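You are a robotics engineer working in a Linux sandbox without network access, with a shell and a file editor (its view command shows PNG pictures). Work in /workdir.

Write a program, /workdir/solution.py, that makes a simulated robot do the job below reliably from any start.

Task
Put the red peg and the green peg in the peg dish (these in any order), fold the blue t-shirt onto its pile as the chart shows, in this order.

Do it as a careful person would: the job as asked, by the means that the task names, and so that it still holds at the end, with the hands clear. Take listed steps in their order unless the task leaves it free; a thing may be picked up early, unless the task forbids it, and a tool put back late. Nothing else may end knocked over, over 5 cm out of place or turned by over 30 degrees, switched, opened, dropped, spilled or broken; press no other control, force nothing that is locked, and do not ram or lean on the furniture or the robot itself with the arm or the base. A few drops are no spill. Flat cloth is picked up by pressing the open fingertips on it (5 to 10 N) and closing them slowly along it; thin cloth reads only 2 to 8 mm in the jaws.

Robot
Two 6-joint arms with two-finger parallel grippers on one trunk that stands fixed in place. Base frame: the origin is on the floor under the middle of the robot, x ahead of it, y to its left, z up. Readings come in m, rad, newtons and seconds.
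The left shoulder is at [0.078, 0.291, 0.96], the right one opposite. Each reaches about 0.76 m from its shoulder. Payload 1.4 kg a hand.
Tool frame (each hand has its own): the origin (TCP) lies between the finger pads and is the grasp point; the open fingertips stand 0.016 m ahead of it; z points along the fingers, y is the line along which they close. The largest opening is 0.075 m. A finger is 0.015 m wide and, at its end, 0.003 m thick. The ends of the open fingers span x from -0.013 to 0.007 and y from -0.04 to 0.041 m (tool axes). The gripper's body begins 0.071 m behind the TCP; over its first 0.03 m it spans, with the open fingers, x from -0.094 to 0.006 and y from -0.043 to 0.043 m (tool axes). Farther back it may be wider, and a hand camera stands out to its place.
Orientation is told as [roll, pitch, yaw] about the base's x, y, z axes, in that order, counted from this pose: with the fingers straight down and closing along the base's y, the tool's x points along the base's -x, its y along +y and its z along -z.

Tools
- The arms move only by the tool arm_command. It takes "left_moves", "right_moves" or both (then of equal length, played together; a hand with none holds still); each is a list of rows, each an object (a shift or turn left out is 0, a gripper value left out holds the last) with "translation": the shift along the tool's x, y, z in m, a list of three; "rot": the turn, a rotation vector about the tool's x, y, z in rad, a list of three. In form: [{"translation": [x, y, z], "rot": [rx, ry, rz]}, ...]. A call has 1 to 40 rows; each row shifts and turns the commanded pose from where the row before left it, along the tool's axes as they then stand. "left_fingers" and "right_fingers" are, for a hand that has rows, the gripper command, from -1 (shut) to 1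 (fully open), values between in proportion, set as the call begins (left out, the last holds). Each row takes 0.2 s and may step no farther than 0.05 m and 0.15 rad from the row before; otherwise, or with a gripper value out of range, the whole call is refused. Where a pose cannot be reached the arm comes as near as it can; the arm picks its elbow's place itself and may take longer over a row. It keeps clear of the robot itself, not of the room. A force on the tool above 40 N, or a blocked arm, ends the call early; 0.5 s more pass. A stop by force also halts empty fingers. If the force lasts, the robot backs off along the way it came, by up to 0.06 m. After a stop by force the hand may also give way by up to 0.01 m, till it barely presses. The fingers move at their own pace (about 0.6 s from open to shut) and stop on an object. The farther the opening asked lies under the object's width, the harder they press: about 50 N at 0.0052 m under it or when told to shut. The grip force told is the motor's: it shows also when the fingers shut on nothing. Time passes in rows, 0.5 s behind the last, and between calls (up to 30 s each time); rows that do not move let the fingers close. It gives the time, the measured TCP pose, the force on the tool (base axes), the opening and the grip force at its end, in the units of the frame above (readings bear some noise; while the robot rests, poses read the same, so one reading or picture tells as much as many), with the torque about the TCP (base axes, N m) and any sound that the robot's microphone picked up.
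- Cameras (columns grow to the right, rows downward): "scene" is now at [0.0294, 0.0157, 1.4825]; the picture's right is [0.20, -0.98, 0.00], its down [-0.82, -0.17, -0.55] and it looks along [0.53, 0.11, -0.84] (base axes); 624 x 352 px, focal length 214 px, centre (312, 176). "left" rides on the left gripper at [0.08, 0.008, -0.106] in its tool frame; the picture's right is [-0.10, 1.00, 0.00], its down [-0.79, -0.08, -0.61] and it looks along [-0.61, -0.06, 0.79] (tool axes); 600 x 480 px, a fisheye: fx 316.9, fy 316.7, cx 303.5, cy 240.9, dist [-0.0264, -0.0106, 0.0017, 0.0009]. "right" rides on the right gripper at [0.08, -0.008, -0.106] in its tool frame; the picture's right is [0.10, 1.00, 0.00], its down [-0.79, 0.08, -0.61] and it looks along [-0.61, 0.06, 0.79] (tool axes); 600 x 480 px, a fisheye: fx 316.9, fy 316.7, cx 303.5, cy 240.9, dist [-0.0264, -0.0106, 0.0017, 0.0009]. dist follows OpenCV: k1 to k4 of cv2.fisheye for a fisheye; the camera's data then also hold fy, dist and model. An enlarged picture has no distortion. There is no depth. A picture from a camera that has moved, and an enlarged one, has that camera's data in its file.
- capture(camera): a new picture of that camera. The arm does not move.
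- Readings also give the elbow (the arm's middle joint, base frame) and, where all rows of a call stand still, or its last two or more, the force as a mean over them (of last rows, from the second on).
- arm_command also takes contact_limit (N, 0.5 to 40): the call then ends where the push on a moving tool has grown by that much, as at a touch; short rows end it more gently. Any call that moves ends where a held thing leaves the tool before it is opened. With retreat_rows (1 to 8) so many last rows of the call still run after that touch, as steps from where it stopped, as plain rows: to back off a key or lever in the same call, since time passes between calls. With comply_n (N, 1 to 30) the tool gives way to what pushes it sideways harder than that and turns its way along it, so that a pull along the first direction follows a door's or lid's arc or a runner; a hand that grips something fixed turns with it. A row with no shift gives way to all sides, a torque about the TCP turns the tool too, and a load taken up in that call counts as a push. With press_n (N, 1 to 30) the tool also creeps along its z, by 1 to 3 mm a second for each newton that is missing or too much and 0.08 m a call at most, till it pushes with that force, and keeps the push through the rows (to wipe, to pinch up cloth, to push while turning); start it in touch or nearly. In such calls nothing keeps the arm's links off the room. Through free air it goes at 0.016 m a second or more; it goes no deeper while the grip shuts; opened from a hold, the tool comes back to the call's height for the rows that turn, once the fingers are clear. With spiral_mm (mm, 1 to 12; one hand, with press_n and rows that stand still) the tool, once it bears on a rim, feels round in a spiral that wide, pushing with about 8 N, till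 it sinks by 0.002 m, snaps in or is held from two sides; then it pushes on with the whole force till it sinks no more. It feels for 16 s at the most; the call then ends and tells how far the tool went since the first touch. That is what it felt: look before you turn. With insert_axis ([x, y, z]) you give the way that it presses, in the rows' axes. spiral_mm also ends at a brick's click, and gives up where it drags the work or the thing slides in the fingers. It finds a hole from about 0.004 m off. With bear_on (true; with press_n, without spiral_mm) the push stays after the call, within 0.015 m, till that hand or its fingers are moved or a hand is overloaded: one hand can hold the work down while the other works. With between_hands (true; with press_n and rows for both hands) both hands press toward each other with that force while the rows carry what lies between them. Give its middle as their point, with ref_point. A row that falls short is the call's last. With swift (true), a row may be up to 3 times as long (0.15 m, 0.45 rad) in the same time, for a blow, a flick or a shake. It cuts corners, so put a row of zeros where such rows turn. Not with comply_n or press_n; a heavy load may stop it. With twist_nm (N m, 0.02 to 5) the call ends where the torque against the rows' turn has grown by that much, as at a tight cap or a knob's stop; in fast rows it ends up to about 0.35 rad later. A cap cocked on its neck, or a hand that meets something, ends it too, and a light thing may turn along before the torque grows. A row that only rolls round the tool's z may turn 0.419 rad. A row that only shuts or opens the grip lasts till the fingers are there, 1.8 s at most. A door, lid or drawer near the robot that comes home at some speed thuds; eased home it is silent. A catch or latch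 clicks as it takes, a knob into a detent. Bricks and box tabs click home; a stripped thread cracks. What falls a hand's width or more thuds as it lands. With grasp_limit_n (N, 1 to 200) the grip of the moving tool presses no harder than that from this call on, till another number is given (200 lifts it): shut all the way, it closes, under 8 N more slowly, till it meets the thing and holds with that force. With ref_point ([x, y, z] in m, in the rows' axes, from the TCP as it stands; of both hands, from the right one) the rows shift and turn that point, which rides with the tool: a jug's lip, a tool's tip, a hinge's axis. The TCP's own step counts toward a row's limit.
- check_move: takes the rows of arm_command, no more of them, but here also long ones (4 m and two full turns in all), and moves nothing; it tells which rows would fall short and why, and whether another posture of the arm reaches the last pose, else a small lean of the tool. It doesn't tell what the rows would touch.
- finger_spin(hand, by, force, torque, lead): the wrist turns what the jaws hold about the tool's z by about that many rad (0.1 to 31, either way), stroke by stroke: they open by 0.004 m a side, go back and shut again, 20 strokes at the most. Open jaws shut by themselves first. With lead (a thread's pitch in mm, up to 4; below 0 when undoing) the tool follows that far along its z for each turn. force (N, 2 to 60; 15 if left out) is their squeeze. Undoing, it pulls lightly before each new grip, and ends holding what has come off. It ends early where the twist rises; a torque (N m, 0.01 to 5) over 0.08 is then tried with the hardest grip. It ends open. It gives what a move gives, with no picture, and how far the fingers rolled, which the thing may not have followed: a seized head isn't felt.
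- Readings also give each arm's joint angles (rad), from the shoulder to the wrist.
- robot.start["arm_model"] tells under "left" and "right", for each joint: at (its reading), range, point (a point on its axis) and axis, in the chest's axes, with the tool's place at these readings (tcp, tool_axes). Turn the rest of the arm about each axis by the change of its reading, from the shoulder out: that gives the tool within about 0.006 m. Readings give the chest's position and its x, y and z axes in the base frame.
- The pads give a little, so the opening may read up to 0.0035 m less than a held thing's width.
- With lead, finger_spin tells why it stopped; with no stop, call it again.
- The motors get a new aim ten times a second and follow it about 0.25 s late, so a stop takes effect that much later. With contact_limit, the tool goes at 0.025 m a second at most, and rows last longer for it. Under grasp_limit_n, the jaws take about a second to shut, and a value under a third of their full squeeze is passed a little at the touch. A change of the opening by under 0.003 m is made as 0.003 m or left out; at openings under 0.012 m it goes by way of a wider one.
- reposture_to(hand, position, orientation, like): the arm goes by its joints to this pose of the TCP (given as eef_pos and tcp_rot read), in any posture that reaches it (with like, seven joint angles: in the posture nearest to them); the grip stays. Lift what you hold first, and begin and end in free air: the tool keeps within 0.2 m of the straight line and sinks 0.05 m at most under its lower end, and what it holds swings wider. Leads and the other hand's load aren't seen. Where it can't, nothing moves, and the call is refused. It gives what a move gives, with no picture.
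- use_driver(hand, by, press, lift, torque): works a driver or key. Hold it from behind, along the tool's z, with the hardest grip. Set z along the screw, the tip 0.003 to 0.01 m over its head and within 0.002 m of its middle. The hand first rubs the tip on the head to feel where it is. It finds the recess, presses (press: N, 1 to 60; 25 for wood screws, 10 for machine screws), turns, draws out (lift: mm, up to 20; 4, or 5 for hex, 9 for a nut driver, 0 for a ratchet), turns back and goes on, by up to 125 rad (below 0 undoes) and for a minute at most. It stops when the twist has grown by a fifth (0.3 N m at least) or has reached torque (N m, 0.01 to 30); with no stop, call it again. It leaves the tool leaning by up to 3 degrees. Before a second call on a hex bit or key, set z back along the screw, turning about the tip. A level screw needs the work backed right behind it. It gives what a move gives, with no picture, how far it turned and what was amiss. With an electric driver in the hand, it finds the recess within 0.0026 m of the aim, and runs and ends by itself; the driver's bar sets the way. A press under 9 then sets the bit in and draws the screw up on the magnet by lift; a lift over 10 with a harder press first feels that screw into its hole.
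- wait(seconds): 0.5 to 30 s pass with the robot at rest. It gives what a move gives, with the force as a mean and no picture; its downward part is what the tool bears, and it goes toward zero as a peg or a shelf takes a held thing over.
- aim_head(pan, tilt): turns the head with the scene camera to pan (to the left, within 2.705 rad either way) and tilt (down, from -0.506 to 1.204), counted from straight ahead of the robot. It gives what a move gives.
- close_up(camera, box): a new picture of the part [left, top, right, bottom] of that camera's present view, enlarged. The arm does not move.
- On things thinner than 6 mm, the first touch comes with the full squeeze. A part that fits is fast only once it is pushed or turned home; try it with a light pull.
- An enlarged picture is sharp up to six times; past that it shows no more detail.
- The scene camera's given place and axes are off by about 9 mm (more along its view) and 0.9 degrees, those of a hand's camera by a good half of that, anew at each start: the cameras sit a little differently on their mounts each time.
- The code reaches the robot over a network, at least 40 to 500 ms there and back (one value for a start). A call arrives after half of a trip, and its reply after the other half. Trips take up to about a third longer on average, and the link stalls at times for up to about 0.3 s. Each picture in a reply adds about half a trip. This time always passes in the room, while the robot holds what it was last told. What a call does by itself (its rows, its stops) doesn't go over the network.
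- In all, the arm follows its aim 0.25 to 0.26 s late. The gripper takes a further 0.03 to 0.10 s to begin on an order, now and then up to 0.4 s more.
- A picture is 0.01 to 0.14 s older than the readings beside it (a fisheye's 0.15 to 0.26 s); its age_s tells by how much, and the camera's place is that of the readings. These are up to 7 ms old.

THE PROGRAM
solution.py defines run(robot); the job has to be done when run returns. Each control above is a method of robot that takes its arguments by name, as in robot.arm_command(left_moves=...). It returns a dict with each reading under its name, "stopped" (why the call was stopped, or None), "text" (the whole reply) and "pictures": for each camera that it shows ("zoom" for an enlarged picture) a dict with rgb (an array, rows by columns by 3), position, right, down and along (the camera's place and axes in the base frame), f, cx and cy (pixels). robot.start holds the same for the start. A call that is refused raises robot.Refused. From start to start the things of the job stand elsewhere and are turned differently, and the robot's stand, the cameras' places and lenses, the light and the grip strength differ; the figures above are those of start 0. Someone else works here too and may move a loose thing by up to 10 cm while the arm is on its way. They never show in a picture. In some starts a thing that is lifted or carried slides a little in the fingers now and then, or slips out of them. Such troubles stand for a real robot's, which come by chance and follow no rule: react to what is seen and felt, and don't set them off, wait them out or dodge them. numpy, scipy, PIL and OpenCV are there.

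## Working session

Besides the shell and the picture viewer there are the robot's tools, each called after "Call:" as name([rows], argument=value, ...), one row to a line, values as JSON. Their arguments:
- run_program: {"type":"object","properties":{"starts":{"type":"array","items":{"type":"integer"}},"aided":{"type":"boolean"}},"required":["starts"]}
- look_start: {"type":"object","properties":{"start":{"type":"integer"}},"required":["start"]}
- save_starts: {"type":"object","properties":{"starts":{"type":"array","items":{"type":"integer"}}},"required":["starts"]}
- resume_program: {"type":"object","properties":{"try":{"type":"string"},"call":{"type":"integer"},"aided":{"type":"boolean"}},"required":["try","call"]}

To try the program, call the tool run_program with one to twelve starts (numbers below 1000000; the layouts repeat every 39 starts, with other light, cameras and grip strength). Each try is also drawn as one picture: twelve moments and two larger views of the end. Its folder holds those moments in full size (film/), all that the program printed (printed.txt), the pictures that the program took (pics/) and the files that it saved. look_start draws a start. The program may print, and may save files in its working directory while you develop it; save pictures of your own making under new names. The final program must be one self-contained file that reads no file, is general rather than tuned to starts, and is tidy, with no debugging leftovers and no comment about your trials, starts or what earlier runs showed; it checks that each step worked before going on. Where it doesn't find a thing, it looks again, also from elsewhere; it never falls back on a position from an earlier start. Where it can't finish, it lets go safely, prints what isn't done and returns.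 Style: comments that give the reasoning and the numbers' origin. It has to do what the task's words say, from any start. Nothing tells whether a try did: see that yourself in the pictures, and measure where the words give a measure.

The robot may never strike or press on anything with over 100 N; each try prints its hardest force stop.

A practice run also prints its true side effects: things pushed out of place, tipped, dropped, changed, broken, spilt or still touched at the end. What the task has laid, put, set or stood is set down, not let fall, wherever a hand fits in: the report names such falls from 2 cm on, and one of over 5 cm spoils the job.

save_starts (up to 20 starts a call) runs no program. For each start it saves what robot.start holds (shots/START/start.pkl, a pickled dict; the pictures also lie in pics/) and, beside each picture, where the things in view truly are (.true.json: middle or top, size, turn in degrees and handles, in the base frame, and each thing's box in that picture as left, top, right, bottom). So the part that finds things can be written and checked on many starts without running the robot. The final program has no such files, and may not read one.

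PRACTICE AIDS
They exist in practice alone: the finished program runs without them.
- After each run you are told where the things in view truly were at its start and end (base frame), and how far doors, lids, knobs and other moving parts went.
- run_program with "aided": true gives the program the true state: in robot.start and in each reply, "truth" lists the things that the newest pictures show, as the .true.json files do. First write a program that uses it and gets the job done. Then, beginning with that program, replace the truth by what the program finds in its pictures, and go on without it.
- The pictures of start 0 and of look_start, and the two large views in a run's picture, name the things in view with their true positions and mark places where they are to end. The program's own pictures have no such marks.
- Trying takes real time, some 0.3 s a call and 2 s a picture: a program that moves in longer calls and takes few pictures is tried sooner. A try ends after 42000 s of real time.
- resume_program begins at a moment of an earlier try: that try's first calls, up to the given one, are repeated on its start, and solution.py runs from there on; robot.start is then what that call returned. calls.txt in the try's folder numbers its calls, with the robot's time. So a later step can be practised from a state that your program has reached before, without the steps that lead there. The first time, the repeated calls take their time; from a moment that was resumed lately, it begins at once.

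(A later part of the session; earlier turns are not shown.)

```bash
cd /workdir; cat p/f_pegs.py p/f_push.py
```

```text
# ---------------------------------------------------------------- the table and the pegs
PEG_HEIGHT, DISH_FLOOR, DISH_RIM, PILE_TOP = 0.016, TABLE + 0.004, TABLE + 0.03, TABLE + 0.042


class Table:
    """Where things are, as the head camera last saw them with the arms parked."""

    def __init__(self, body):
        self.body = body
        body.park()
        body.robot.aim_head(pan=0.0, tilt=1.0)
        self.depth = self.chart = self.pile = None
        self.survey()

    def survey(self):
        self.body.park()
        view = self.view = self.body.scene()
        cloths, self.dish = find_cloths(view), find_dish(view)
        if not cloths or self.dish is None:
            raise Trouble('the shirt or the dish is not in sight')
        room, things = self.body.room, np.any(cloths + [self.dish], 0)
        if self.depth is None:
            self.depth = find_front(view, things)
            self.chart = find_chart(view, things, self.depth)
            room.put('chart', self.chart, TABLE + 0.27)
        self.shirt = cloths[0]
        self.pile = hull(cloths[-1]) if len(cloths) > 1 else np.zeros(MAP_SHAPE, bool)
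        room.put('pile', self.pile, PILE_TOP)
        room.put('dish', self.dish & ~grown(self.dish, -0.006), DISH_RIM)

    def free_ground(self):
        """Map of the distance to the nearest thing or edge."""
        return np.minimum(distance_to(self.shirt | self.pile | self.dish | self.chart), self.depth)


def find_peg(view, colour, allowed):
    """Middle and direction of the peg of that colour within a map region, or None."""
    mask, vivid, light = view.on_level(TABLE + PEG_HEIGHT / 2, getattr(view, colour), view.vivid, view.light)
    found = parts(grown(grown(mask & allowed, 0.006), -0.006), 0.0003)
    for part in sorted(found, key=lambda part: -np.percentile(vivid[part], 90)):
        middle, size, _ = rectangle(part)
        on_table = np.percentile(light[grown(part, 0.03) & ~part], 75) > np.log(120)
        if size[0] < 0.045 and size[1] < 0.11 and on_table:
            return middle, bearing(np.linalg.eigh(np.cov(MAP_POINTS[part].T))[1][:, 1])
    return None


def peg_route(room, peg, goals, max_tilt):
    """The best hand, and its grips on a peg and at one of some goals (point, direction, slack).

    Both grips have nearly the same tilt, so that the peg comes down level.
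    """
    best = (np.inf, None)
    for hand in BOTH:
        cost, q = grips(room, hand, at_height(peg[0], TABLE), peg[1] + np.pi / 2, 0.25, max_tilt)
        for point, direction, slack in goals if len(q) else []:
            cost_to, q_to = grips(room, hand, point, direction + np.pi / 2, slack, max_tilt)
            tilt, tilt_to = (forward(hand, a)[1][:, 2, 0] for a in (q, q_to))
            total = cost[:, None] + cost_to + np.where(np.abs(tilt[:, None] - tilt_to) < 0.14, 0, np.inf)
            if total.size and total.min() < best[0]:
                i, j = np.unravel_index(np.argmin(total), total.shape)
                best = (total.min(), (hand, q[i], q_to[j]))
    return best[1]


def peg_goals(table, colour):
    """Places for a peg in the dish, and free spots on the way there for a change of hands."""
    middle, _, turn = rectangle(table.dish)
    other = find_peg(table.view, 'green' if colour == 'red' else 'red', grown(table.dish, -0.01))
    # The pegs lie side by side, 0.022 m to either side of the dish's middle.
    ways = turn + np.pi / 2 * np.arange(4)
    if other is not None:
        ways = [min(other[1] + np.pi * np.arange(2),
                    key=lambda way: across(heading(way)) @ (other[0] - middle))]
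    free = MAP_POINTS[(table.free_ground() > 0.06) & (MAP_POINTS[..., 0] > 0.24)][::41]
    spots = free[np.argsort(length(free - [0.3, 0.05]))[:40:4]]
    return ([(at_height(middle + 0.022 * across(heading(way)), DISH_FLOOR), way, 0.5) for way in ways],
            [(at_height(spot, TABLE), 0.0, np.pi / 2) for spot in spots])


def has_peg(body, hand):
    return 0.008 < body.opening(hand) < 0.024


def set_peg_down(body, hand, place):
    body.press({hand: place}, 4.0)
    body.fingers([hand], 0.032, grasp_limit_n=200)
    body.lead({hand: [place + 0.06 * UP]})


def carry_peg(body, table, colour, peg):
    """One try to bring a peg into the dish, or else to where the other hand reaches it."""
    in_dish, on_the_way = peg_goals(table, colour)
    # Look from close by, since the peg may have been moved and the head camera is 0.02 m off.
    for _ in range(3):
        for max_tilt, direct in itertools.product((0.5, 0.75), (True, False)):
            goals = in_dish if direct else [g for g in on_the_way if length(g[0][:2] - peg[0]) > 0.15]
            if route := peg_route(body.room, peg, goals, max_tilt):
                break
        else:
            raise Trouble(f'the {colour} peg is out of reach')
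        hand, grip, goal = route
        body.park([1 - hand])
        body.transit({hand: shifted(hand, grip, 0.06 * UP)}, opening=FULL_OPENING)
        planned, peg = peg, find_peg(body.hand_view(hand), colour, length(MAP_POINTS - peg[0]) < 0.15)
        note('peg', colour, planned, 'hand', hand, 'dish', bool(direct), 'seen', peg)  #dev
        if peg is None:
            return
        if length(peg[0] - planned[0]) < 0.025 and abs(wrap(peg[1] - planned[1], np.pi)) < 0.2:
            break
    low = forward(hand, grip)[0] + at_height(peg[0] - planned[0], 0.0)
    body.press({hand: low}, 5.0, opening=0.042)
    body.fingers([hand], 0.0, grasp_limit_n=25)
    body.lead({hand: [low + 0.06 * UP]}, opening=None if has_peg(body, hand) else 0.042)
    if has_peg(body, hand):
        body.transit({hand: shifted(hand, goal, 0.06 * UP)}, speed=0.24)
    if not has_peg(body, hand):
        return
    low = forward(hand, goal)[0]
    if direct:
        dish = find_dish(body.hand_view(hand))
        note('dish', rectangle(table.dish)[0], dish is not None and rectangle(dish))  #dev
        if dish is not None and rectangle(dish)[1][0] > 0.1:
            low[:2] += rectangle(dish)[0] - rectangle(table.dish)[0]
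            body.room.put('dish', dish & ~grown(dish, -0.006), DISH_RIM)
    set_peg_down(body, hand, low)


def put_pegs(body, table):
    for _ in range(10):
        reach = (table.depth > 0) & (length(MAP_POINTS) < 0.9) & ~table.chart & ~table.pile
        pegs = {colour: find_peg(table.view, colour, reach) for colour in ('red', 'green')}
        loose = [colour for colour, peg in pegs.items()
                 if peg is None or sample(distance_to(table.dish), peg[0]) > -0.008]
        if not loose:
            return
        found = [colour for colour in loose if pegs[colour]]
        if not found:
            raise Trouble(f'the {loose[0]} peg is not in sight')
        with contextlib.suppress(Blocked):
            carry_peg(body, table, found[0], pegs[found[0]])
        for hand in BOTH:
            if has_peg(body, hand):
                free = MAP_POINTS[(table.free_ground() > 0.06) & (MAP_POINTS[..., 0] > 0.28)]
                set_peg_down(body, hand, at_height(free[np.argmin(length(free - body.tip(hand)[:2]))], TABLE))
        table.survey()
    raise Trouble('the pegs are not in the dish')


# ---------------------------------------------------------------- sliding the pile and the dish
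# Both may stand where the shirt has to be spread, and the pile where only one hand reaches it.
# They are slid as far as need be, and back again in the end.
PILE_SIZE, DISH_SIZE = np.array([0.212, 0.176]), np.array([0.13, 0.12])
PUSH_GAP = 0.035        # the fingers come down this far from a side, which covers the head camera's error
CORNERS = np.array([[1, 1], [-1, 1], [-1, -1], [1, -1], [1, 1]]) / 2
# All pushes that are considered: the way, the side, the slant off its normal (with more, the
# fingers slide along the side), and the turn on the way.
WAYS, SIDES, SLANTS, TURNS = (a.ravel() for a in np.meshgrid(
    np.geomspace(0.008, 0.22, 13), np.arange(4) * np.pi / 2, np.linspace(-0.25, 0.25, 5),
    np.linspace(-3, 3, 5), indexing='ij'))
TURNS = TURNS * WAYS


def placed(points, middle, angle):
    """Points (ahead, to the left) of a thing, for one or many poses of it."""
    ahead = heading(np.asarray(angle))[..., None, :]
    return middle[..., None, :] + points[:, :1] * ahead + points[:, 1:] * across(ahead)


class Box:
    """The pile or the dish: where it stands, where it was found, and how it is slid."""

    def __init__(self, body, name, colour_map, size, top, middle, angle):
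        self.body, self.name, self.colour_map, self.size, self.top = body, name, colour_map, size, top
        self.middle, self.angle = middle, angle
        self.border = along_border(CORNERS * size, 0.012)
        self.shortfall = {}                 # by how much pushes fell short, for each hand and side
        self.beside = np.zeros(MAP_SHAPE, bool)     # map of what has its colour but is no part of it
        self.locate()
        self.home = (self.middle, self.angle)

    def locate(self):
        """Look for the box round where it should be.

        The head sees the near sides low and the far sides high, so the outline is taken at
        two thirds of the height. A shirt on top makes that up to 0.01 m wider all round.
        """
        view = self.body.scene(self.middle + 0.27 * heading(np.arange(8) * np.pi / 4))
        seen = self.colour_map(view, (TABLE + 2 * self.top) / 3) & ~self.beside
        fits = [fit_shape(grown(seen, -rim), self.border, self.middle, self.angle, 0.12, 0.5) for rim in (0, 0.01)]
        misfit, self.middle, self.angle = min(fits, key=lambda fit: fit[0])
        note(self.name, self.middle, np.degrees(self.angle), 'misfit', misfit)  #dev
        if misfit > 0.016:
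            raise Trouble(f'the {self.name} is not in sight')
        corners = placed(CORNERS * self.size, self.middle, self.angle)
        self.map = polygon(corners)
        self.cover = hull(self.map | polygon(view.cast(view.pixels(at_height(corners, self.top)), TABLE)))
        self.body.room.put(self.name, self.map, self.top)

    def from_home(self, middle, angle):
        return length(middle - self.home[0]) + self.size[0] / 2 * np.abs(wrap(angle - self.home[1]))

    def best_pose(self, cost):
        """Of the poses within 0.35 m and 0.4 rad of the present one, that of the least cost."""
        x, y, turn = (a.ravel() for a in np.meshgrid(*[np.linspace(-0.35, 0.35, 71)] * 2, np.linspace(-0.4, 0.4, 9)))
        middles, angles = self.middle + np.stack([x, y], -1), self.angle + turn
        best = np.argmin(cost(middles, angles))
        return middles[best], angles[best]

    def _drag_path(self, middle, angle):
        """The best hand, and its joints on the way, for drawing the box to a pose."""
        room, shares = self.body.room, np.linspace(0, 1, 7)
        turns, best = shares * (angle - self.angle), (np.inf, None)
        tracks = placed(np.array([[0, 0], [-0.03, 0], [-0.06, 0], [0.04, 0]]),
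                        self.middle + np.outer(shares, middle - self.middle), self.angle + turns)
        for hand, k in itertools.product(BOTH, range(tracks.shape[1])):
            track = at_height(tracks[:, k] + self.body.offset(hand), self.top)
            costs, poses = grips(room, hand, track[0], self.angle + np.pi / 2, np.pi / 2, 0.5)
            axes = forward(hand, poses)[1]
            path = inverse(hand, track[:, None], np.array([turned(axes, turn) for turn in turns]))
            costs += (0.15 * k + 10 * beyond(np.maximum(JOINT_MIN - path, path - JOINT_MAX)).max((0, 2))
                      + 100 * beyond(MARGIN - room.clearance(forward(hand, path)[2])).max((0, 2)))
            if costs.size and costs.min() < best[0]:
                best = (costs.min(), (hand, path[:, np.argmin(costs)]))
        if best[1] is None:
            raise Trouble(f'the {self.name} is out of reach')
        note('drag hand', best[1][0], 'cost', best[0])  #dev
        return best[1]

    def drag(self, cost):
        """Lay the open fingers on the box and draw it to the pose of the least cost.

        At 6 N the fingers hold better on a folded shirt than that does on the table.
        """
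        body = self.body
        for _ in range(3):
            middle, angle = self.best_pose(cost)
            note('drag goal', middle, np.degrees(angle), 'cost', cost(self.middle, self.angle), '->', cost(middle, angle))  #dev
            if cost(self.middle, self.angle) < cost(middle, angle) + 0.018:
                return
            with body.room.touching(self.name):
                hand, path = self._drag_path(middle, angle)
                tips = forward(hand, path)[0]
                body.transit({hand: shifted(hand, path[0], 0.05 * UP)}, opening=FULL_OPENING)
                body.press({hand: tips[0]}, 6.0)
                # The soft arm trails a dragging command by some 0.025 m, so that reaches farther.
                error, lead = body.tip(hand) - tips[0], at_height(0.025 * unit((tips[-1] - tips[0])[:2]), 0.0)
                rows = np.tile(body.joints(), (len(path), 1, 1))
                rows[1:, hand] = [pressing(hand, shifted(hand, q, error + lead), 6.0) for q in path[1:]]
                body.play(rows, [hand], 0.1)
                note('drag short', tips[-1] + error - body.tip(hand))  #dev
                self.middle, self.angle = middle + (body.tip(hand) - error - tips[-1])[:2], angle
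                body.lead({hand: [body.tip(hand) + 0.05 * UP]})
                body.park()
            self.locate()

    def _contacts(self):
        """Where each push meets its side, and whether that is possible.

        Friction under a sliding box acts at its corners, so a force whose line passes the middle
        at d bends its way by d / (half diagonal)^2 for each metre. Two fingertips carry the
        force anywhere between them.
        """
        inward, across_side = heading(self.angle + SIDES), np.abs(np.sin(SIDES)) > 0.5
        deep, wide = self.size[1 * across_side] / 2, self.size[1 * ~across_side] / 2
        wanted = -((deep ** 2 + wide ** 2) * TURNS / WAYS + deep * np.sin(SLANTS)) / np.cos(SLANTS)
        aside = np.clip(wanted, 0.055 - wide, wide - 0.055)
        return aside[:, None] * across(inward) - deep[:, None] * inward, np.abs(wanted - aside) < 0.03

    def _pose(self, k, contact):
        """The best hand, joints and opening with which push k begins, or None.

        The flat side of the fingers faces the box, or their slanting side if they lean well
        back. Where they lean sideways for reach they are brought together, so that the upper
        fingertip stays below the top of the lowest shirt.
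        """
        inward = heading(self.angle + SIDES[k])
        lead, lean = (a.ravel() for a in np.meshgrid([-0.05, -0.2, 0.55], np.linspace(-0.7, 0.7, 15)))
        axes = tool_axes(bearing(inward) + np.pi * (lead < 0), lead)
        axes = Rotation.from_rotvec(np.outer(lean, at_height(inward, 0.0))).as_matrix() @ axes
        opening = np.minimum(FULL_OPENING, 0.01 / (np.abs(np.sin(lean)) + 1e-6))
        heights = TABLE + 0.009 + opening / 2 * np.abs(np.sin(lean))
        tips = np.stack([self.middle + contact - PUSH_GAP * inward, self._track(k, contact)[-1]])
        q = inverse(BOTH[:, None, None], at_height(tips, 0.0)[:, None] + np.outer(heights, UP),
                    np.stack([axes, turned(axes, TURNS[k])]))
        spare = np.minimum(q - JOINT_MIN, JOINT_MAX - q).min((1, 3))
        cost = 2 * lean ** 2 + (lead + 0.2) ** 2 + 2 * np.maximum(0.2 - spare, 0)
        for hand, way in sorted(zip(*np.nonzero(spare > 0.02)), key=cost.__getitem__)[:6]:
            if self.body.room.clearance(forward(hand, q[hand, :, way])[2]).min() > MARGIN / 2:
                return hand, q[hand, 0, way], opening[way]
        return None

    def _track(self, k, contact):
        shares = np.linspace(0, 1, 5)
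        ahead = heading(self.angle + SIDES[k] + SLANTS[k] + shares * TURNS[k] / 2)
        return (self.middle + shares[:, None] * WAYS[k] * ahead
                + length(contact) * heading(bearing(contact) + shares * TURNS[k]))

    def _plan(self, cost, room_left):
        """The first of the two pushes that lower the cost most, or None if none is worth making."""
        contacts, possible = self._contacts()
        _, short, spots = np.unique(np.round(contacts / 0.03), True, True, axis=0)
        possible &= np.array([self._pose(k, contacts[k]) is not None for k in short])[spots.ravel()]
        pushes = np.flatnonzero(possible)
        effort = 0.008 + WAYS[pushes] * (0.02 + 0.2 * SLANTS[pushes] ** 2) + 0.01 * np.abs(TURNS[pushes])

        def after(middle, angle):
            return (middle + WAYS[pushes, None] * heading(angle + (SIDES + SLANTS + TURNS / 2)[pushes]),
                    angle + TURNS[pushes])

        middles, angles = after(self.middle, self.angle)
        once = cost(middles, angles)
        twice = np.min(cost(*after(middles[:, None], angles[:, None])) + effort, -1, initial=np.inf)
        total = effort + np.minimum(once, 0.92 * twice + 0.08 * once) + 3 * np.maximum(-room_left(middles), 0)
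        for best in np.argsort(total)[:200]:
            if total[best] > cost(self.middle, self.angle) - 0.006:
                break
            if pose := self._pose(pushes[best], contacts[pushes[best]]):
                return pushes[best], contacts[pushes[best]], *pose
        return None

    def push(self, cost, free):
        """Push the box by its sides to where the cost of its middle and angle is least.

        free maps the distance to other things and to the table's edge.
        """
        body, spare = self.body, min(sample(free, self.middle), self.size[1] / 2 + 0.01)
        for _ in range(8):
            with body.room.touching(self.name):
                plan = self._plan(cost, lambda middles: sample(free, middles) - spare)
            if not plan:
                return
            k, contact, hand, q, opening = plan
            inward, key, track = heading(self.angle + SIDES[k]), (hand, SIDES[k]), self._track(k, contact)
            goal = track[-1] - length(contact) * heading(bearing(contact) + TURNS[k])
            note('push', self.name, 'side', round(SIDES[k] / np.pi * 2), 'slant', SLANTS[k], 'way', WAYS[k], 'turn', np.degrees(TURNS[k]), 'expect', goal, 'hand', hand, 'opening', opening, 'short', self.shortfall.get(key))  #dev
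            above = (self.top - TABLE + 0.03) * UP
            body.transit({hand: shifted(hand, q, above)}, opening=opening)
            tip, axes, _ = forward(hand, q)
            track = tip + at_height(track - track[0] + (PUSH_GAP + self.shortfall.get(key, 0.0)) * inward, 0.0)
            back = track[-1] - at_height(0.025 * inward, 0.0)
            turns = np.array([turned(axes, share * TURNS[k]) for share in (0, 0, 0, 0.25, 0.5, 0.75, 1, 1, 1)])
            with body.room.touching(self.name):
                body.lead({hand: [tip + 0.025 * UP, tip, *track, back, back + above]}, turns={hand: turns},
                          speed=[0.12, 0.04, 0.06] + [0.1] * 5 + [0.2])
            body.room.put(self.name, self.map | (length(MAP_POINTS - goal) < self.size[0] / 2), self.top)
            body.park()
            self.middle, self.angle = goal, self.angle + TURNS[k]
            self.locate()
            self.shortfall[key] = np.clip(self.shortfall.get(key, 0.0) + (goal - self.middle) @ inward, -0.025, 0.03)


def find_pile(body, table):
    """The pile is the print with an outline of the right size round it; its angle is that of the collar."""
    view = body.scene(MAP_POINTS[grown(table.shirt | table.pile, 0.03)][::50])
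    cloth, border = cloth_map(view, PILE_TOP - 0.014), along_border(CORNERS * PILE_SIZE, 0.012)
    fits = [fit_shape(cloth, border, sun, angle, 0.024, 0.4) for sun, angle in find_prints(view, PILE_TOP)]
    if not fits:
        raise Trouble('the pile is not in sight')
    return Box(body, 'pile', cloth_map, PILE_SIZE, PILE_TOP, *min(fits, key=lambda fit: fit[0])[1:])
```

```bash
cd /workdir; cat p/g_cloth.py p/h_spread.py
```

```text
# ---------------------------------------------------------------- handling cloth
PINCH_OPENING, PINCH_FORCE = 0.04, 6.0    # the ridge between the jaws is half the opening high
PINCH_TILT = 0.45                         # fingers that lean more slide over the cloth
PINCH_REACH = 0.565                       # from the waist, with that tilt
HOVER = 0.07                              # fingertips pass over any fold at this height


def within(cloth, tip, least=0.022):
    """The point nearest to a tip of the cloth at which both fingertips are on it."""
    inner = MAP_POINTS[grown(cloth, -0.014)]
    gaps = length(inner - tip)
    return inner[np.argmin(np.where(gaps > least, gaps, 1))]


def chord(cloth, point, direction):
    """The first and the last place at which a line through a point lies on the cloth."""
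    line = point + np.arange(-0.5, 0.5, CELL / 2)[:, None] * direction
    line = line[sample(cloth.astype(float), line) > 0.5]
    if not len(line):
        raise Slip('the shirt does not lie as it should')
    return line[[0, -1]]


def seen_shift(view, cloth, point, guess, level):
    """How far the cloth round a point lies, in a hand's view, from where a map has it."""
    near = CELL * np.stack(np.mgrid[-32:33, -32:33], -1)
    around = point + guess + CELL * np.stack(np.mgrid[-50:51, -50:51], -1)
    shape = sample(cloth.astype(float), point + near)
    weight = np.exp(-(length(near) / 0.045) ** 2)
    blue = sample(cloth_map(view, level).astype(float), around)
    known = view.on_level(level, ~view.hidden, points=around)[0]
    misfit = sum(cv2.matchTemplate(a.astype(np.float32), b.astype(np.float32), cv2.TM_CCORR)
                 for a, b in ((known * blue, weight * (1 - shape)), (known * (1 - blue), weight * shape)))
    shifts = CELL * np.stack(np.mgrid[-18:19, -18:19], -1)
    misfit = misfit / weight.sum() + 20 * length(shifts) ** 2       # along a straight edge, stay
    note('shift', guess + shifts.reshape(-1, 2)[np.argmin(misfit)], 'misfit', misfit.min())  #dev
    return guess + shifts.reshape(-1, 2)[np.argmin(misfit)]


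def hover(body, cloth, picks, level, height=HOVER, tilt=PINCH_TILT, later=(None, None)):
    """Hold the hands over {hand: (point of a map, direction of the jaws' travel, slack of that)}.

    Each hand's camera then tells where that hand has the point, which is added to its offsets.
    Returns the places at which the hands touch the table there.
    """
    options = [(np.zeros(1), q[None]) for q in body.joints()]
    for hand, (point, closing, slack) in picks.items():
        options[hand] = grips(body.room, hand, at_height(point + body.offset(hand), level - 0.003),
                              closing, slack, tilt, later[hand])
    for wider in (0, 1.5 * MARGIN, 3 * MARGIN, np.inf):
        poses = best_pair(options, [height * (hand in picks) for hand in BOTH], wider)
        if poses is None:
            raise Blocked('the cloth is out of reach')
        with contextlib.suppress(Blocked):
            body.transit({hand: shifted(hand, poses[hand], height * UP) for hand in picks}, opening=PINCH_OPENING)
            break
    places = {}
    for hand, (point, _, _) in picks.items():
        guess = body.offset(hand)
        body.offsets[hand].append(seen_shift(body.hand_view(hand), cloth, point, guess, level))
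        tip, body.pinched[hand], _ = forward(hand, poses[hand])
        places[hand] = tip + at_height(body.offsets[hand][-1] - guess, 0.0)
        note('hover', hand, point, 'closing', np.degrees(bearing(body.pinched[hand][:, 1])), 'tilt', np.arccos(-body.pinched[hand][2, 2]))  #dev
    return places


def pinch(body, cloth, picks, level=TABLE + 0.003, later=(None, None)):
    """Pinch the cloth up at some picks. Returns the points of the map that the hands have come to."""
    body.press(hover(body, cloth, picks, level, later=later), PINCH_FORCE)
    body.fingers(picks, 0.0)
    peek(body, picks)  #dev
    check_hold(body, picks)
    return {hand: body.tip(hand)[:2] - body.offsets[hand][-1] for hand in picks}


def holds(body, hand):
    """Shut jaws read nothing, and one fold of the shirt 0.002 m."""
    return 0.001 < body.opening(hand) < 0.025


def check_hold(body, hands):
    if not all(holds(body, hand) for hand in hands):
        raise Slip('the cloth is not in the fingers')


def carry(body, stops, speed=0.35, leans=None, spins=None):
    """Lead the held cloth through {hand: points}; the hands tilt as their reach requires.

    Two hands swing round their middle. They turn with the line between them, or else by their
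    spins. leans tells for each stop which way, and by how many rad, the wrists go ahead of the fingers.
    """
    hands = sorted(stops)
    knots = np.stack([np.vstack([body.tip(hand), stops[hand]]) for hand in hands], 1)
    middle, half = knots.mean(1), knots[:, 0] - knots.mean(1)
    values = np.c_[middle, length(half[:, :2]), np.unwrap(bearing(half)), half[:, 2],
                   np.zeros((len(knots), 2)) if leans is None else np.vstack([np.zeros(2), leans])]
    fine = np.linspace(0, len(knots) - 1, 4 * len(knots) - 3)[1:]
    steps = np.stack([np.interp(fine, np.arange(len(knots)), column) for column in values.T], -1)
    half = at_height(steps[:, 3:4] * heading(steps[:, 4]), steps[:, 5])
    axes = {}
    for hand in hands:
        turns = steps[:, 4] - values[0, 4] if spins is None else spins[hand] * np.minimum(1.3 * fine / fine[-1], 1)
        axes[hand] = np.array([leaned(turned(body.pinched[hand], turn), lean) for turn, lean in zip(turns, steps[:, 6:])])
        body.pinched[hand] = turned(body.pinched[hand], turns[-1])
    body.lead({hand: steps[:, :3] + sign * half for hand, sign in zip(hands, (1, -1))},
              0.012 if leans is None else 0.04, axes, speed=speed)
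    check_hold(body, hands)


def let_go(body, hands, wipe=None):
    """Open the fingers and draw them out of the ridge.

    A wipe goes across the ridge, about as a vector says, so that the rear finger lays it flat.
    """
    body.fingers(hands, PINCH_OPENING)
    tracks = {hand: body.tip(hand) + np.outer([0.004, 0.05], UP) for hand in hands}
    for hand in hands if wipe is not None else []:
        closing = body.pinched[hand][:2, 1]
        way = length(wipe) * unit(wipe + (closing @ wipe) * closing)
        tracks[hand] = body.tip(hand) + at_height(np.outer([0.3, 0.6, 0.9, 1, 1], way), [0, -0.002, -0.002, 0.01, 0.05])
    body.lead(tracks, 0.05, speed=0.24 if wipe is None else 0.14)
    peek(body, hands)  #dev


def spread_of(body):
    return length(body.tip(LEFT) - body.tip(RIGHT))


def abreast(middle, way, spread):
    """Places of the two hands, some way apart, that go side by side along a way toward the robot."""
    return {hand: middle - SIDE[hand] * spread / 2 * across(way) for hand in BOTH}


def lift(body, places, height):
    """Lift the shirt clear of the table, and bring the hands to {hand: place} at a height."""
    clear = max(TABLE + 0.18, *(body.tip(hand)[2] for hand in places))
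    carry(body, {hand: [at_height(body.tip(hand), clear), at_height(place, TABLE + height)]
                 for hand, place in places.items()}, speed=0.4)


def lay(body, ends, way, hung, laid, lowest=0.018, first=()):
    """Lay some length of the hanging shirt down while the hands go along a way to {hand: place}.

    The face that looks along the way goes down. The hands run ahead of the cloth at first, so
    that it leaves the table at 60 degrees and is drawn out flat. Each stop, also of those that
    come first, is a distance from the end and a height.
    """
    stops = [*first, (laid, hung + 0.01), (laid - 0.025, hung - 0.03), (0.23 * laid, hung - 0.49 * laid), (0.0, hung - 0.92 * laid)]
    carry(body, {hand: [at_height(end - back * way, TABLE + max(height, lowest)) for back, height in stops]
                 for hand, end in ends.items()}, speed=0.3)


# ---------------------------------------------------------------- spreading the shirt
# The outline of half the shirt as it lies flat: distance from the middle line, height above the hem.
PATTERN = np.array([[0.04, 0], [0.148, 0], [0.15, 0.245], [0.19, 0.23], [0.245, 0.305], [0.137, 0.378], [0.052, 0.423]])
HALF_BODY, SHIRT_LENGTH = PATTERN[2, 0], PATTERN[-1, 1]
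LONGEST = 0.52                                  # the shirt's diagonal: it hangs no lower than this
FOLDED_WIDTH, FOLDED_LENGTH = 0.182, 0.22       # as the chart and the pile have them
FOLD = FOLDED_WIDTH / 2
TOLERANCE = 0.025                               # by the task, for the size and for the edges on the pile


class Stage:
    """The place on the table where the shirt is worked on, lying sideways, with the pile and the dish.

    "out" runs across the shirt, away from the robot, and "along" to the left.
    """

    def __init__(self, body, table):
        self.body, self.table = body, table
        self.pile = find_pile(body, table)
        self.dish = Box(body, 'dish', dish_map, DISH_SIZE, DISH_RIM, *rectangle(table.dish)[::2])
        x, y, turn = (a.ravel() for a in np.meshgrid(
            np.arange(0.25, 0.6, 0.01), np.arange(-0.36, 0.36, 0.015), np.arange(-1.0, 0.55, 0.1)))
        middle = np.stack([x, y], -1)

        def spots(outs, alongs):
            return placed(np.array(list(itertools.product(outs, alongs))), middle, turn)

        covered = spots([-0.1, 0, 0.1, 0.2, 0.25], np.linspace(-0.23, 0.23, 5))
        cost = (beyond(0.025 - sample(distance_to(table.chart), covered)).max(1)
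                + 3 * beyond(0.005 - sample(table.depth, covered)).max(1)
                + 2 * beyond(0.27 - spots([-0.11], [-0.18, 0.18])[..., 0]).max(1) + 0.05 * turn ** 2)
        for hand in BOTH:
            corners = np.hstack([spots([0.137], [0.197 * SIDE[hand]]), spots([0.18], [0.14 * SIDE[hand]])])
            cost += 6 * beyond(length(corners - WAIST[hand, :2]) - 0.48).max(1) ** 2
        best = np.argmin(cost)
        self.middle, self.out, self.along = middle[best], heading(turn[best]), across(heading(turn[best]))
        note('stage', self.middle, turn[best], 'cost', cost[best])  #dev

    def at(self, out, along=0.0):
        """A place on the stage, as the hands reckon it."""
        offset = (self.body.offset(LEFT) + self.body.offset(RIGHT)) / 2
        return self.middle + offset + out * self.out + along * self.along

    def shirt(self, height=0.003):
        """Map of the shirt, from a picture of the stage or else of the whole table."""
        for region in (self.middle + np.array([[-0.2, -0.38], [0.36, 0.38], [-0.2, 0.38], [0.36, -0.38]]), None):
            self.view = self.body.scene(region)
            allowed = ~grown(self.pile.cover, 0.012) & ~self.table.chart & (self.table.depth > -0.06)
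            if found := parts(cloth_map(self.view, TABLE + height) & allowed & (length(MAP_POINTS) < 0.95), 0.006):
                tell(self.body, 'seen')  #dev
                return found[0]
        raise Trouble('the shirt is not in sight')

    def free(self, *things):
        """Map of the distance to the chart, some other things, and the table's edge."""
        return np.minimum(distance_to(np.any([self.table.chart, *things], 0)), self.table.depth + 0.03)

    def clear(self):
        """Slide the pile and the dish out of the 0.26 m to either side that the shirt takes."""
        for box, side, other in ((self.pile, -1, self.dish), (self.dish, 1, self.pile)):
            def gap(middle, angle):
                return np.min(side * (placed(CORNERS * box.size, middle, angle) - self.middle) @ self.along, -1)

            def cost(middle, angle):
                return (beyond(0.285 - gap(middle, angle)) + 0.2 * box.from_home(middle, angle)
                        + beyond(0.05 - sample(self.table.depth, middle)) + beyond(0.32 - middle[..., 0]))

            if gap(box.middle, box.angle) < 0.25:
                if box is self.pile:
                    box.drag(cost)
                else:
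                    box.push(cost, self.free(other.map, self.shirt()))

    def restore(self):
        for box, other in ((self.pile, self.dish), (self.dish, self.pile)):
            if box.from_home(box.middle, box.angle) > 0.025:
                box.push(box.from_home, self.free(other.map))


class Lie:
    """How the shirt lies, by the outline of its far side: its hem's middle, and its ways across and up."""

    def __init__(self, cloth, stage):
        edge, start = along_border(PATTERN, 0.016) - [0.1, 0.2], MAP_POINTS[cloth].mean(0) + 0.08 * stage.out
        fits = [fit_shape(cloth, edge * [1, -SIDE[hand]], start, bearing(stage.out), 0.12, 0.7) for hand in BOTH]
        # The outer half of the sleeve does not count in the end; it does no harm if that lies tucked in.
        fits = [fit_shape(cloth, edge[edge[:, 0] < 0.08] * [1, -SIDE[hand]], *fits[hand][1:], 0.012, 0.12) for hand in BOTH]
        self.hem_hand = int(np.argmin([fit[0] for fit in fits]))
        misfit, middle, angle = fits[self.hem_hand]
        self.cloth, self.out = cloth, heading(angle)
        self.up = -SIDE[self.hem_hand] * across(self.out)
        self.origin = middle - 0.1 * self.out - 0.2 * self.up
        # A smooth side fits within 0.005 m, and the shirt then shows 0.11 square metres.
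        self.flat = misfit < 0.007 and area(cloth) > 0.09
        point, inward, straight = straight_side(cloth, -self.out)
        self.fold, self.inward = point, -inward
        folds = [(self.at(0, up) - point) @ self.inward for up in (0.0, SHIRT_LENGTH)]
        self.neat = self.flat and straight > 0.22 and all(abs(fold - FOLD) < TOLERANCE for fold in folds)
        note('lie: misfit', misfit, 'area', area(cloth), 'flat', self.flat, 'hem', self.hem_hand, 'turn', np.degrees(angle), 'straight', straight, 'folds', np.array(folds), 'neat', self.neat)  #dev

    def at(self, out, up):
        return self.origin + out * self.out + up * self.up


def hanging(body, stage, hands):
    """How far the shirt hangs below the hands at most, and over half of their spread; and whether its print shows."""
    view, tips = body.scene(), np.array([body.tip(hand) for hand in hands])
    line = np.linspace(tips[0] + at_height(0.06 * stage.along, 0.0), tips[-1] - at_height(0.06 * stage.along, 0.0), 100)
    drops = np.arange(0.03, tips[0, 2] - TABLE + 0.03, 0.004)
    pixels = view.pixels(line - drops[:, None, None] * UP)
    columns, rows = np.moveaxis(np.clip(pixels, 0, np.array(view.blue.shape[::-1]) - 1).astype(int), -1, 0)
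    shown = sample(grown(stage.pile.cover, 0.02).astype(float), view.cast(pixels, TABLE)) == 0
    lowest = np.sort(np.max((view.blue[rows, columns] & shown) * drops[:, None], 0))
    suns = np.count_nonzero((view.sun[rows, columns] & shown)[drops < 0.27])
    note('hung', lowest[-3], 'median', np.median(lowest), 'low quarter', lowest[25], 'sun', suns, 'spread', length(tips[0] - tips[-1])); look(body, 'hung')  #dev
    return np.clip(lowest[-3], 0.18, LONGEST), lowest[40], suns > 15


def draw_taut(body, middle, way, height):
    """Lift the shirt by both hands and part them till it is taut. Returns how far apart they are."""
    lift(body, abreast(middle, way, max(spread_of(body), 0.2)), height)
    # Taut cloth holds the soft arms back by about half of a step.
    while (spread := spread_of(body)) < LONGEST - 0.03:
        carry(body, {hand: [at_height(place, TABLE + height)] for hand, place in abreast(middle, way, spread + 0.045).items()})
        note('spread', spread, 'gain', spread_of(body) - spread)  #dev
        if spread_of(body) < spread + 0.031:
            break
    return spread_of(body) - 0.015


def best_tip(stage, cloth, hands, direction=None):
    """The hand, and the pick, for the tip that stands out the most in a direction, or else from the middle."""
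    border, middle = outline(grown(grown(cloth, -0.007), 0.007)), MAP_POINTS[cloth].mean(0)
    reach = length(border[:, None] - WAIST[hands, :2])
    worth = (length(border - middle) if direction is None else (border - middle) @ unit(direction))
    worth -= 2 * (beyond(reach.min(1) - PINCH_REACH - 0.01) + beyond(0.02 - sample(stage.table.depth, border))
                  + beyond(0.27 - border[:, 0]))
    tip = border[np.argmax(ndimage.uniform_filter1d(worth, 5, mode='wrap'))]
    point = within(cloth, tip)
    return hands[np.argmin(length(tip - WAIST[hands, :2]))], (point, bearing(across(tip - point)), np.pi / 2)


def trail(body, stage, hand):
    """Hang the shirt from one hand and draw its lowest end out on the table, for the other hand."""
    way = SIDE[hand] * stage.along
    lift(body, {hand: stage.at(0.02) - 0.13 * way}, LONGEST + 0.02)
    lay(body, {hand: stage.at(0.02) + 0.21 * way}, way, hanging(body, stage, [hand])[0], 0.35, 0.06)
    return {1 - hand: -way}


def shake_out(body, stage, newer):
    """Hang the shirt taut between the hands and lay it down. Returns where to look for the next tips.

    What hangs lowest is a corner. While the hands have opposite corners the shirt hangs doubled
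    and short; then the newer grip stays, and that corner is the next one.
    """
    spread = draw_taut(body, stage.at(0.16), -stage.out, 0.48)
    hung, mostly, _ = hanging(body, stage, BOTH)
    if hung < 0.36:
        side, older = SIDE[newer], 1 - newer
        ends = abreast(stage.at(-0.1, side * min(0.15 - spread / 2, 0)), -stage.out, spread)
        lay(body, ends, -stage.out, hung, np.clip(0.62 - stage.middle[0], 0.16, hung), 0.08)
        carry(body, {older: [at_height(stage.at(-0.07, -side * min(spread / 2, 0.17)), TABLE + 0.03)]})
        let_go(body, [older])
        body.park([older])
        return {older: stage.out + 0.3 * side * stage.along}
    if mostly > 0.36:
        # It hangs by the hem or the shoulders, and is turned so that it comes to lie sideways.
        way = -stage.along
        middle = stage.at(max(0.0, 0.28 + spread / 2 - stage.middle[0]))
        carry(body, {hand: [at_height(place, TABLE + 0.48)] for hand, place in abreast(middle - 0.2 * way, way, spread).items()})
        lay(body, abreast(middle + 0.19 * way, way, spread), way, hung, 0.41)
    else:
        lay(body, abreast(stage.at(-0.1), -stage.out, spread), -stage.out, hung, 0.35)
    if body.tip(LEFT)[2] > TABLE + 0.035:
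        carry(body, {hand: [at_height(body.tip(hand), TABLE + 0.02)] for hand in BOTH})
    let_go(body, BOTH)
    body.park()
    return {hand: stage.out + SIDE[hand] * stage.along for hand in BOTH}


def turn_over(body, stage, lie):
    """Lift the shirt by the line on which its far side is to be folded, and lay it down toward the robot.

    That turns it over, with that side and its sleeve folded in on top. Returns whether it then
    lies face down.
    """
    hem, shoulder = chord(lie.cloth, lie.at(FOLD - 0.003, 0.2), lie.up)
    hem = chord(lie.cloth, hem + 0.018 * lie.up, lie.out)[1] - (HALF_BODY - FOLD + 0.005) * lie.out
    pinch(body, lie.cloth, {lie.hem_hand: (hem, bearing(lie.out), 0.4),
                            1 - lie.hem_hand: (shoulder - 0.022 * lie.up, bearing(lie.out), 0.4)})
    # The shoulders need the most reach later on, so it is laid as far toward the hem's side as
    # leaves the near hem corner within reach of the other hand.
    shifts = SIDE[lie.hem_hand] * np.linspace(-0.06, 0.03, 10)
    corners = stage.at(-0.075, shifts[:, None] + 0.18 * SIDE[lie.hem_hand])
    shift = shifts[np.argmin(np.abs(length(corners - WAIST[1 - lie.hem_hand, :2]) - 0.56))]
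    # The shoulders lie a little farther out, which leaves both hands room there when the hem comes up.
    out = heading(bearing(stage.out) + 0.07 * SIDE[lie.hem_hand])
    ends = abreast(stage.at(0.008 - FOLD, shift), -out, spread_of(body) + 0.012)
    # The sleeve hangs 0.34 m, curled toward the robot, and is brushed out over the table first,
    # from as far out as the chart allows. The side seam hangs 0.245 m, and is drawn 0.03 m.
    far = min(0.385, *(sample(distance_to(stage.table.chart), end + 0.25 * out) + 0.235 for end in ends.values()))
    lift(body, {hand: end + far * out for hand, end in ends.items()}, 0.365)
    face_down = hanging(body, stage, BOTH)[2]
    lay(body, ends, -out, 0.245, 0.275, first=[(far - 0.01, 0.325), (0.29, 0.3)])
    look(body, 'laid')  #dev
    let_go(body, BOTH)
    body.park()
    return face_down


def put_down(body, stage):
    """Set down on the stage what the hands still hold, and open them."""
    held = [hand for hand in BOTH if holds(body, hand) and body.tip(hand)[2] > TABLE + 0.035]
    with contextlib.suppress(Slip):
        if held:
            places = abreast(stage.at(0.0), -stage.out, 0.2)
            carry(body, {hand: [at_height(places[hand], max(body.tip(hand)[2], TABLE + 0.12)),
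                                at_height(places[hand], TABLE + 0.03)] for hand in held}, spins=(0, 0))
    if low := [hand for hand in BOTH if np.abs(body.aim[hand] - PARK[hand]).max() > 0.1]:
        let_go(body, low)
    body.park()


def spread_out(body, stage):
    """Work on the shirt till it lies face down with its near side folded in."""
    wanted, face_down, tries = {}, False, 0
    for _ in range(ROUNDS):
        cloth = stage.shirt()
        try:
            lie = None if len(wanted) == 1 else Lie(cloth, stage)
            if lie and lie.neat and face_down:
                return
            face_down = False
            if lie and lie.flat:
                face_down = turn_over(body, stage, lie)
                wanted = {hand: stage.out + SIDE[hand] * stage.along for hand in BOTH}
                continue
            picks = dict(best_tip(stage, cloth, [hand], direction) for hand, direction in wanted.items())
            # Both far corners are taken at once, unless they are one, or that has twice been in vain.
            tries += len(picks) == 2
            if not picks or len(picks) == 2 and (tries > 2 or length(picks[LEFT][0] - picks[RIGHT][0]) < 0.18):
                picks, tries = dict([best_tip(stage, cloth, BOTH)]), 0
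            note('ROUND', list(picks), 'area', area(cloth))  #dev
            pinch(body, cloth, picks)
            newer = max(picks)
            wanted = shake_out(body, stage, newer) if holds(body, 1 - newer) else trail(body, stage, newer)
        except Slip as slip:
            note('SLIP', slip)  #dev
            put_down(body, stage)
            wanted = {}
    raise Trouble('the shirt could not be spread out')
```

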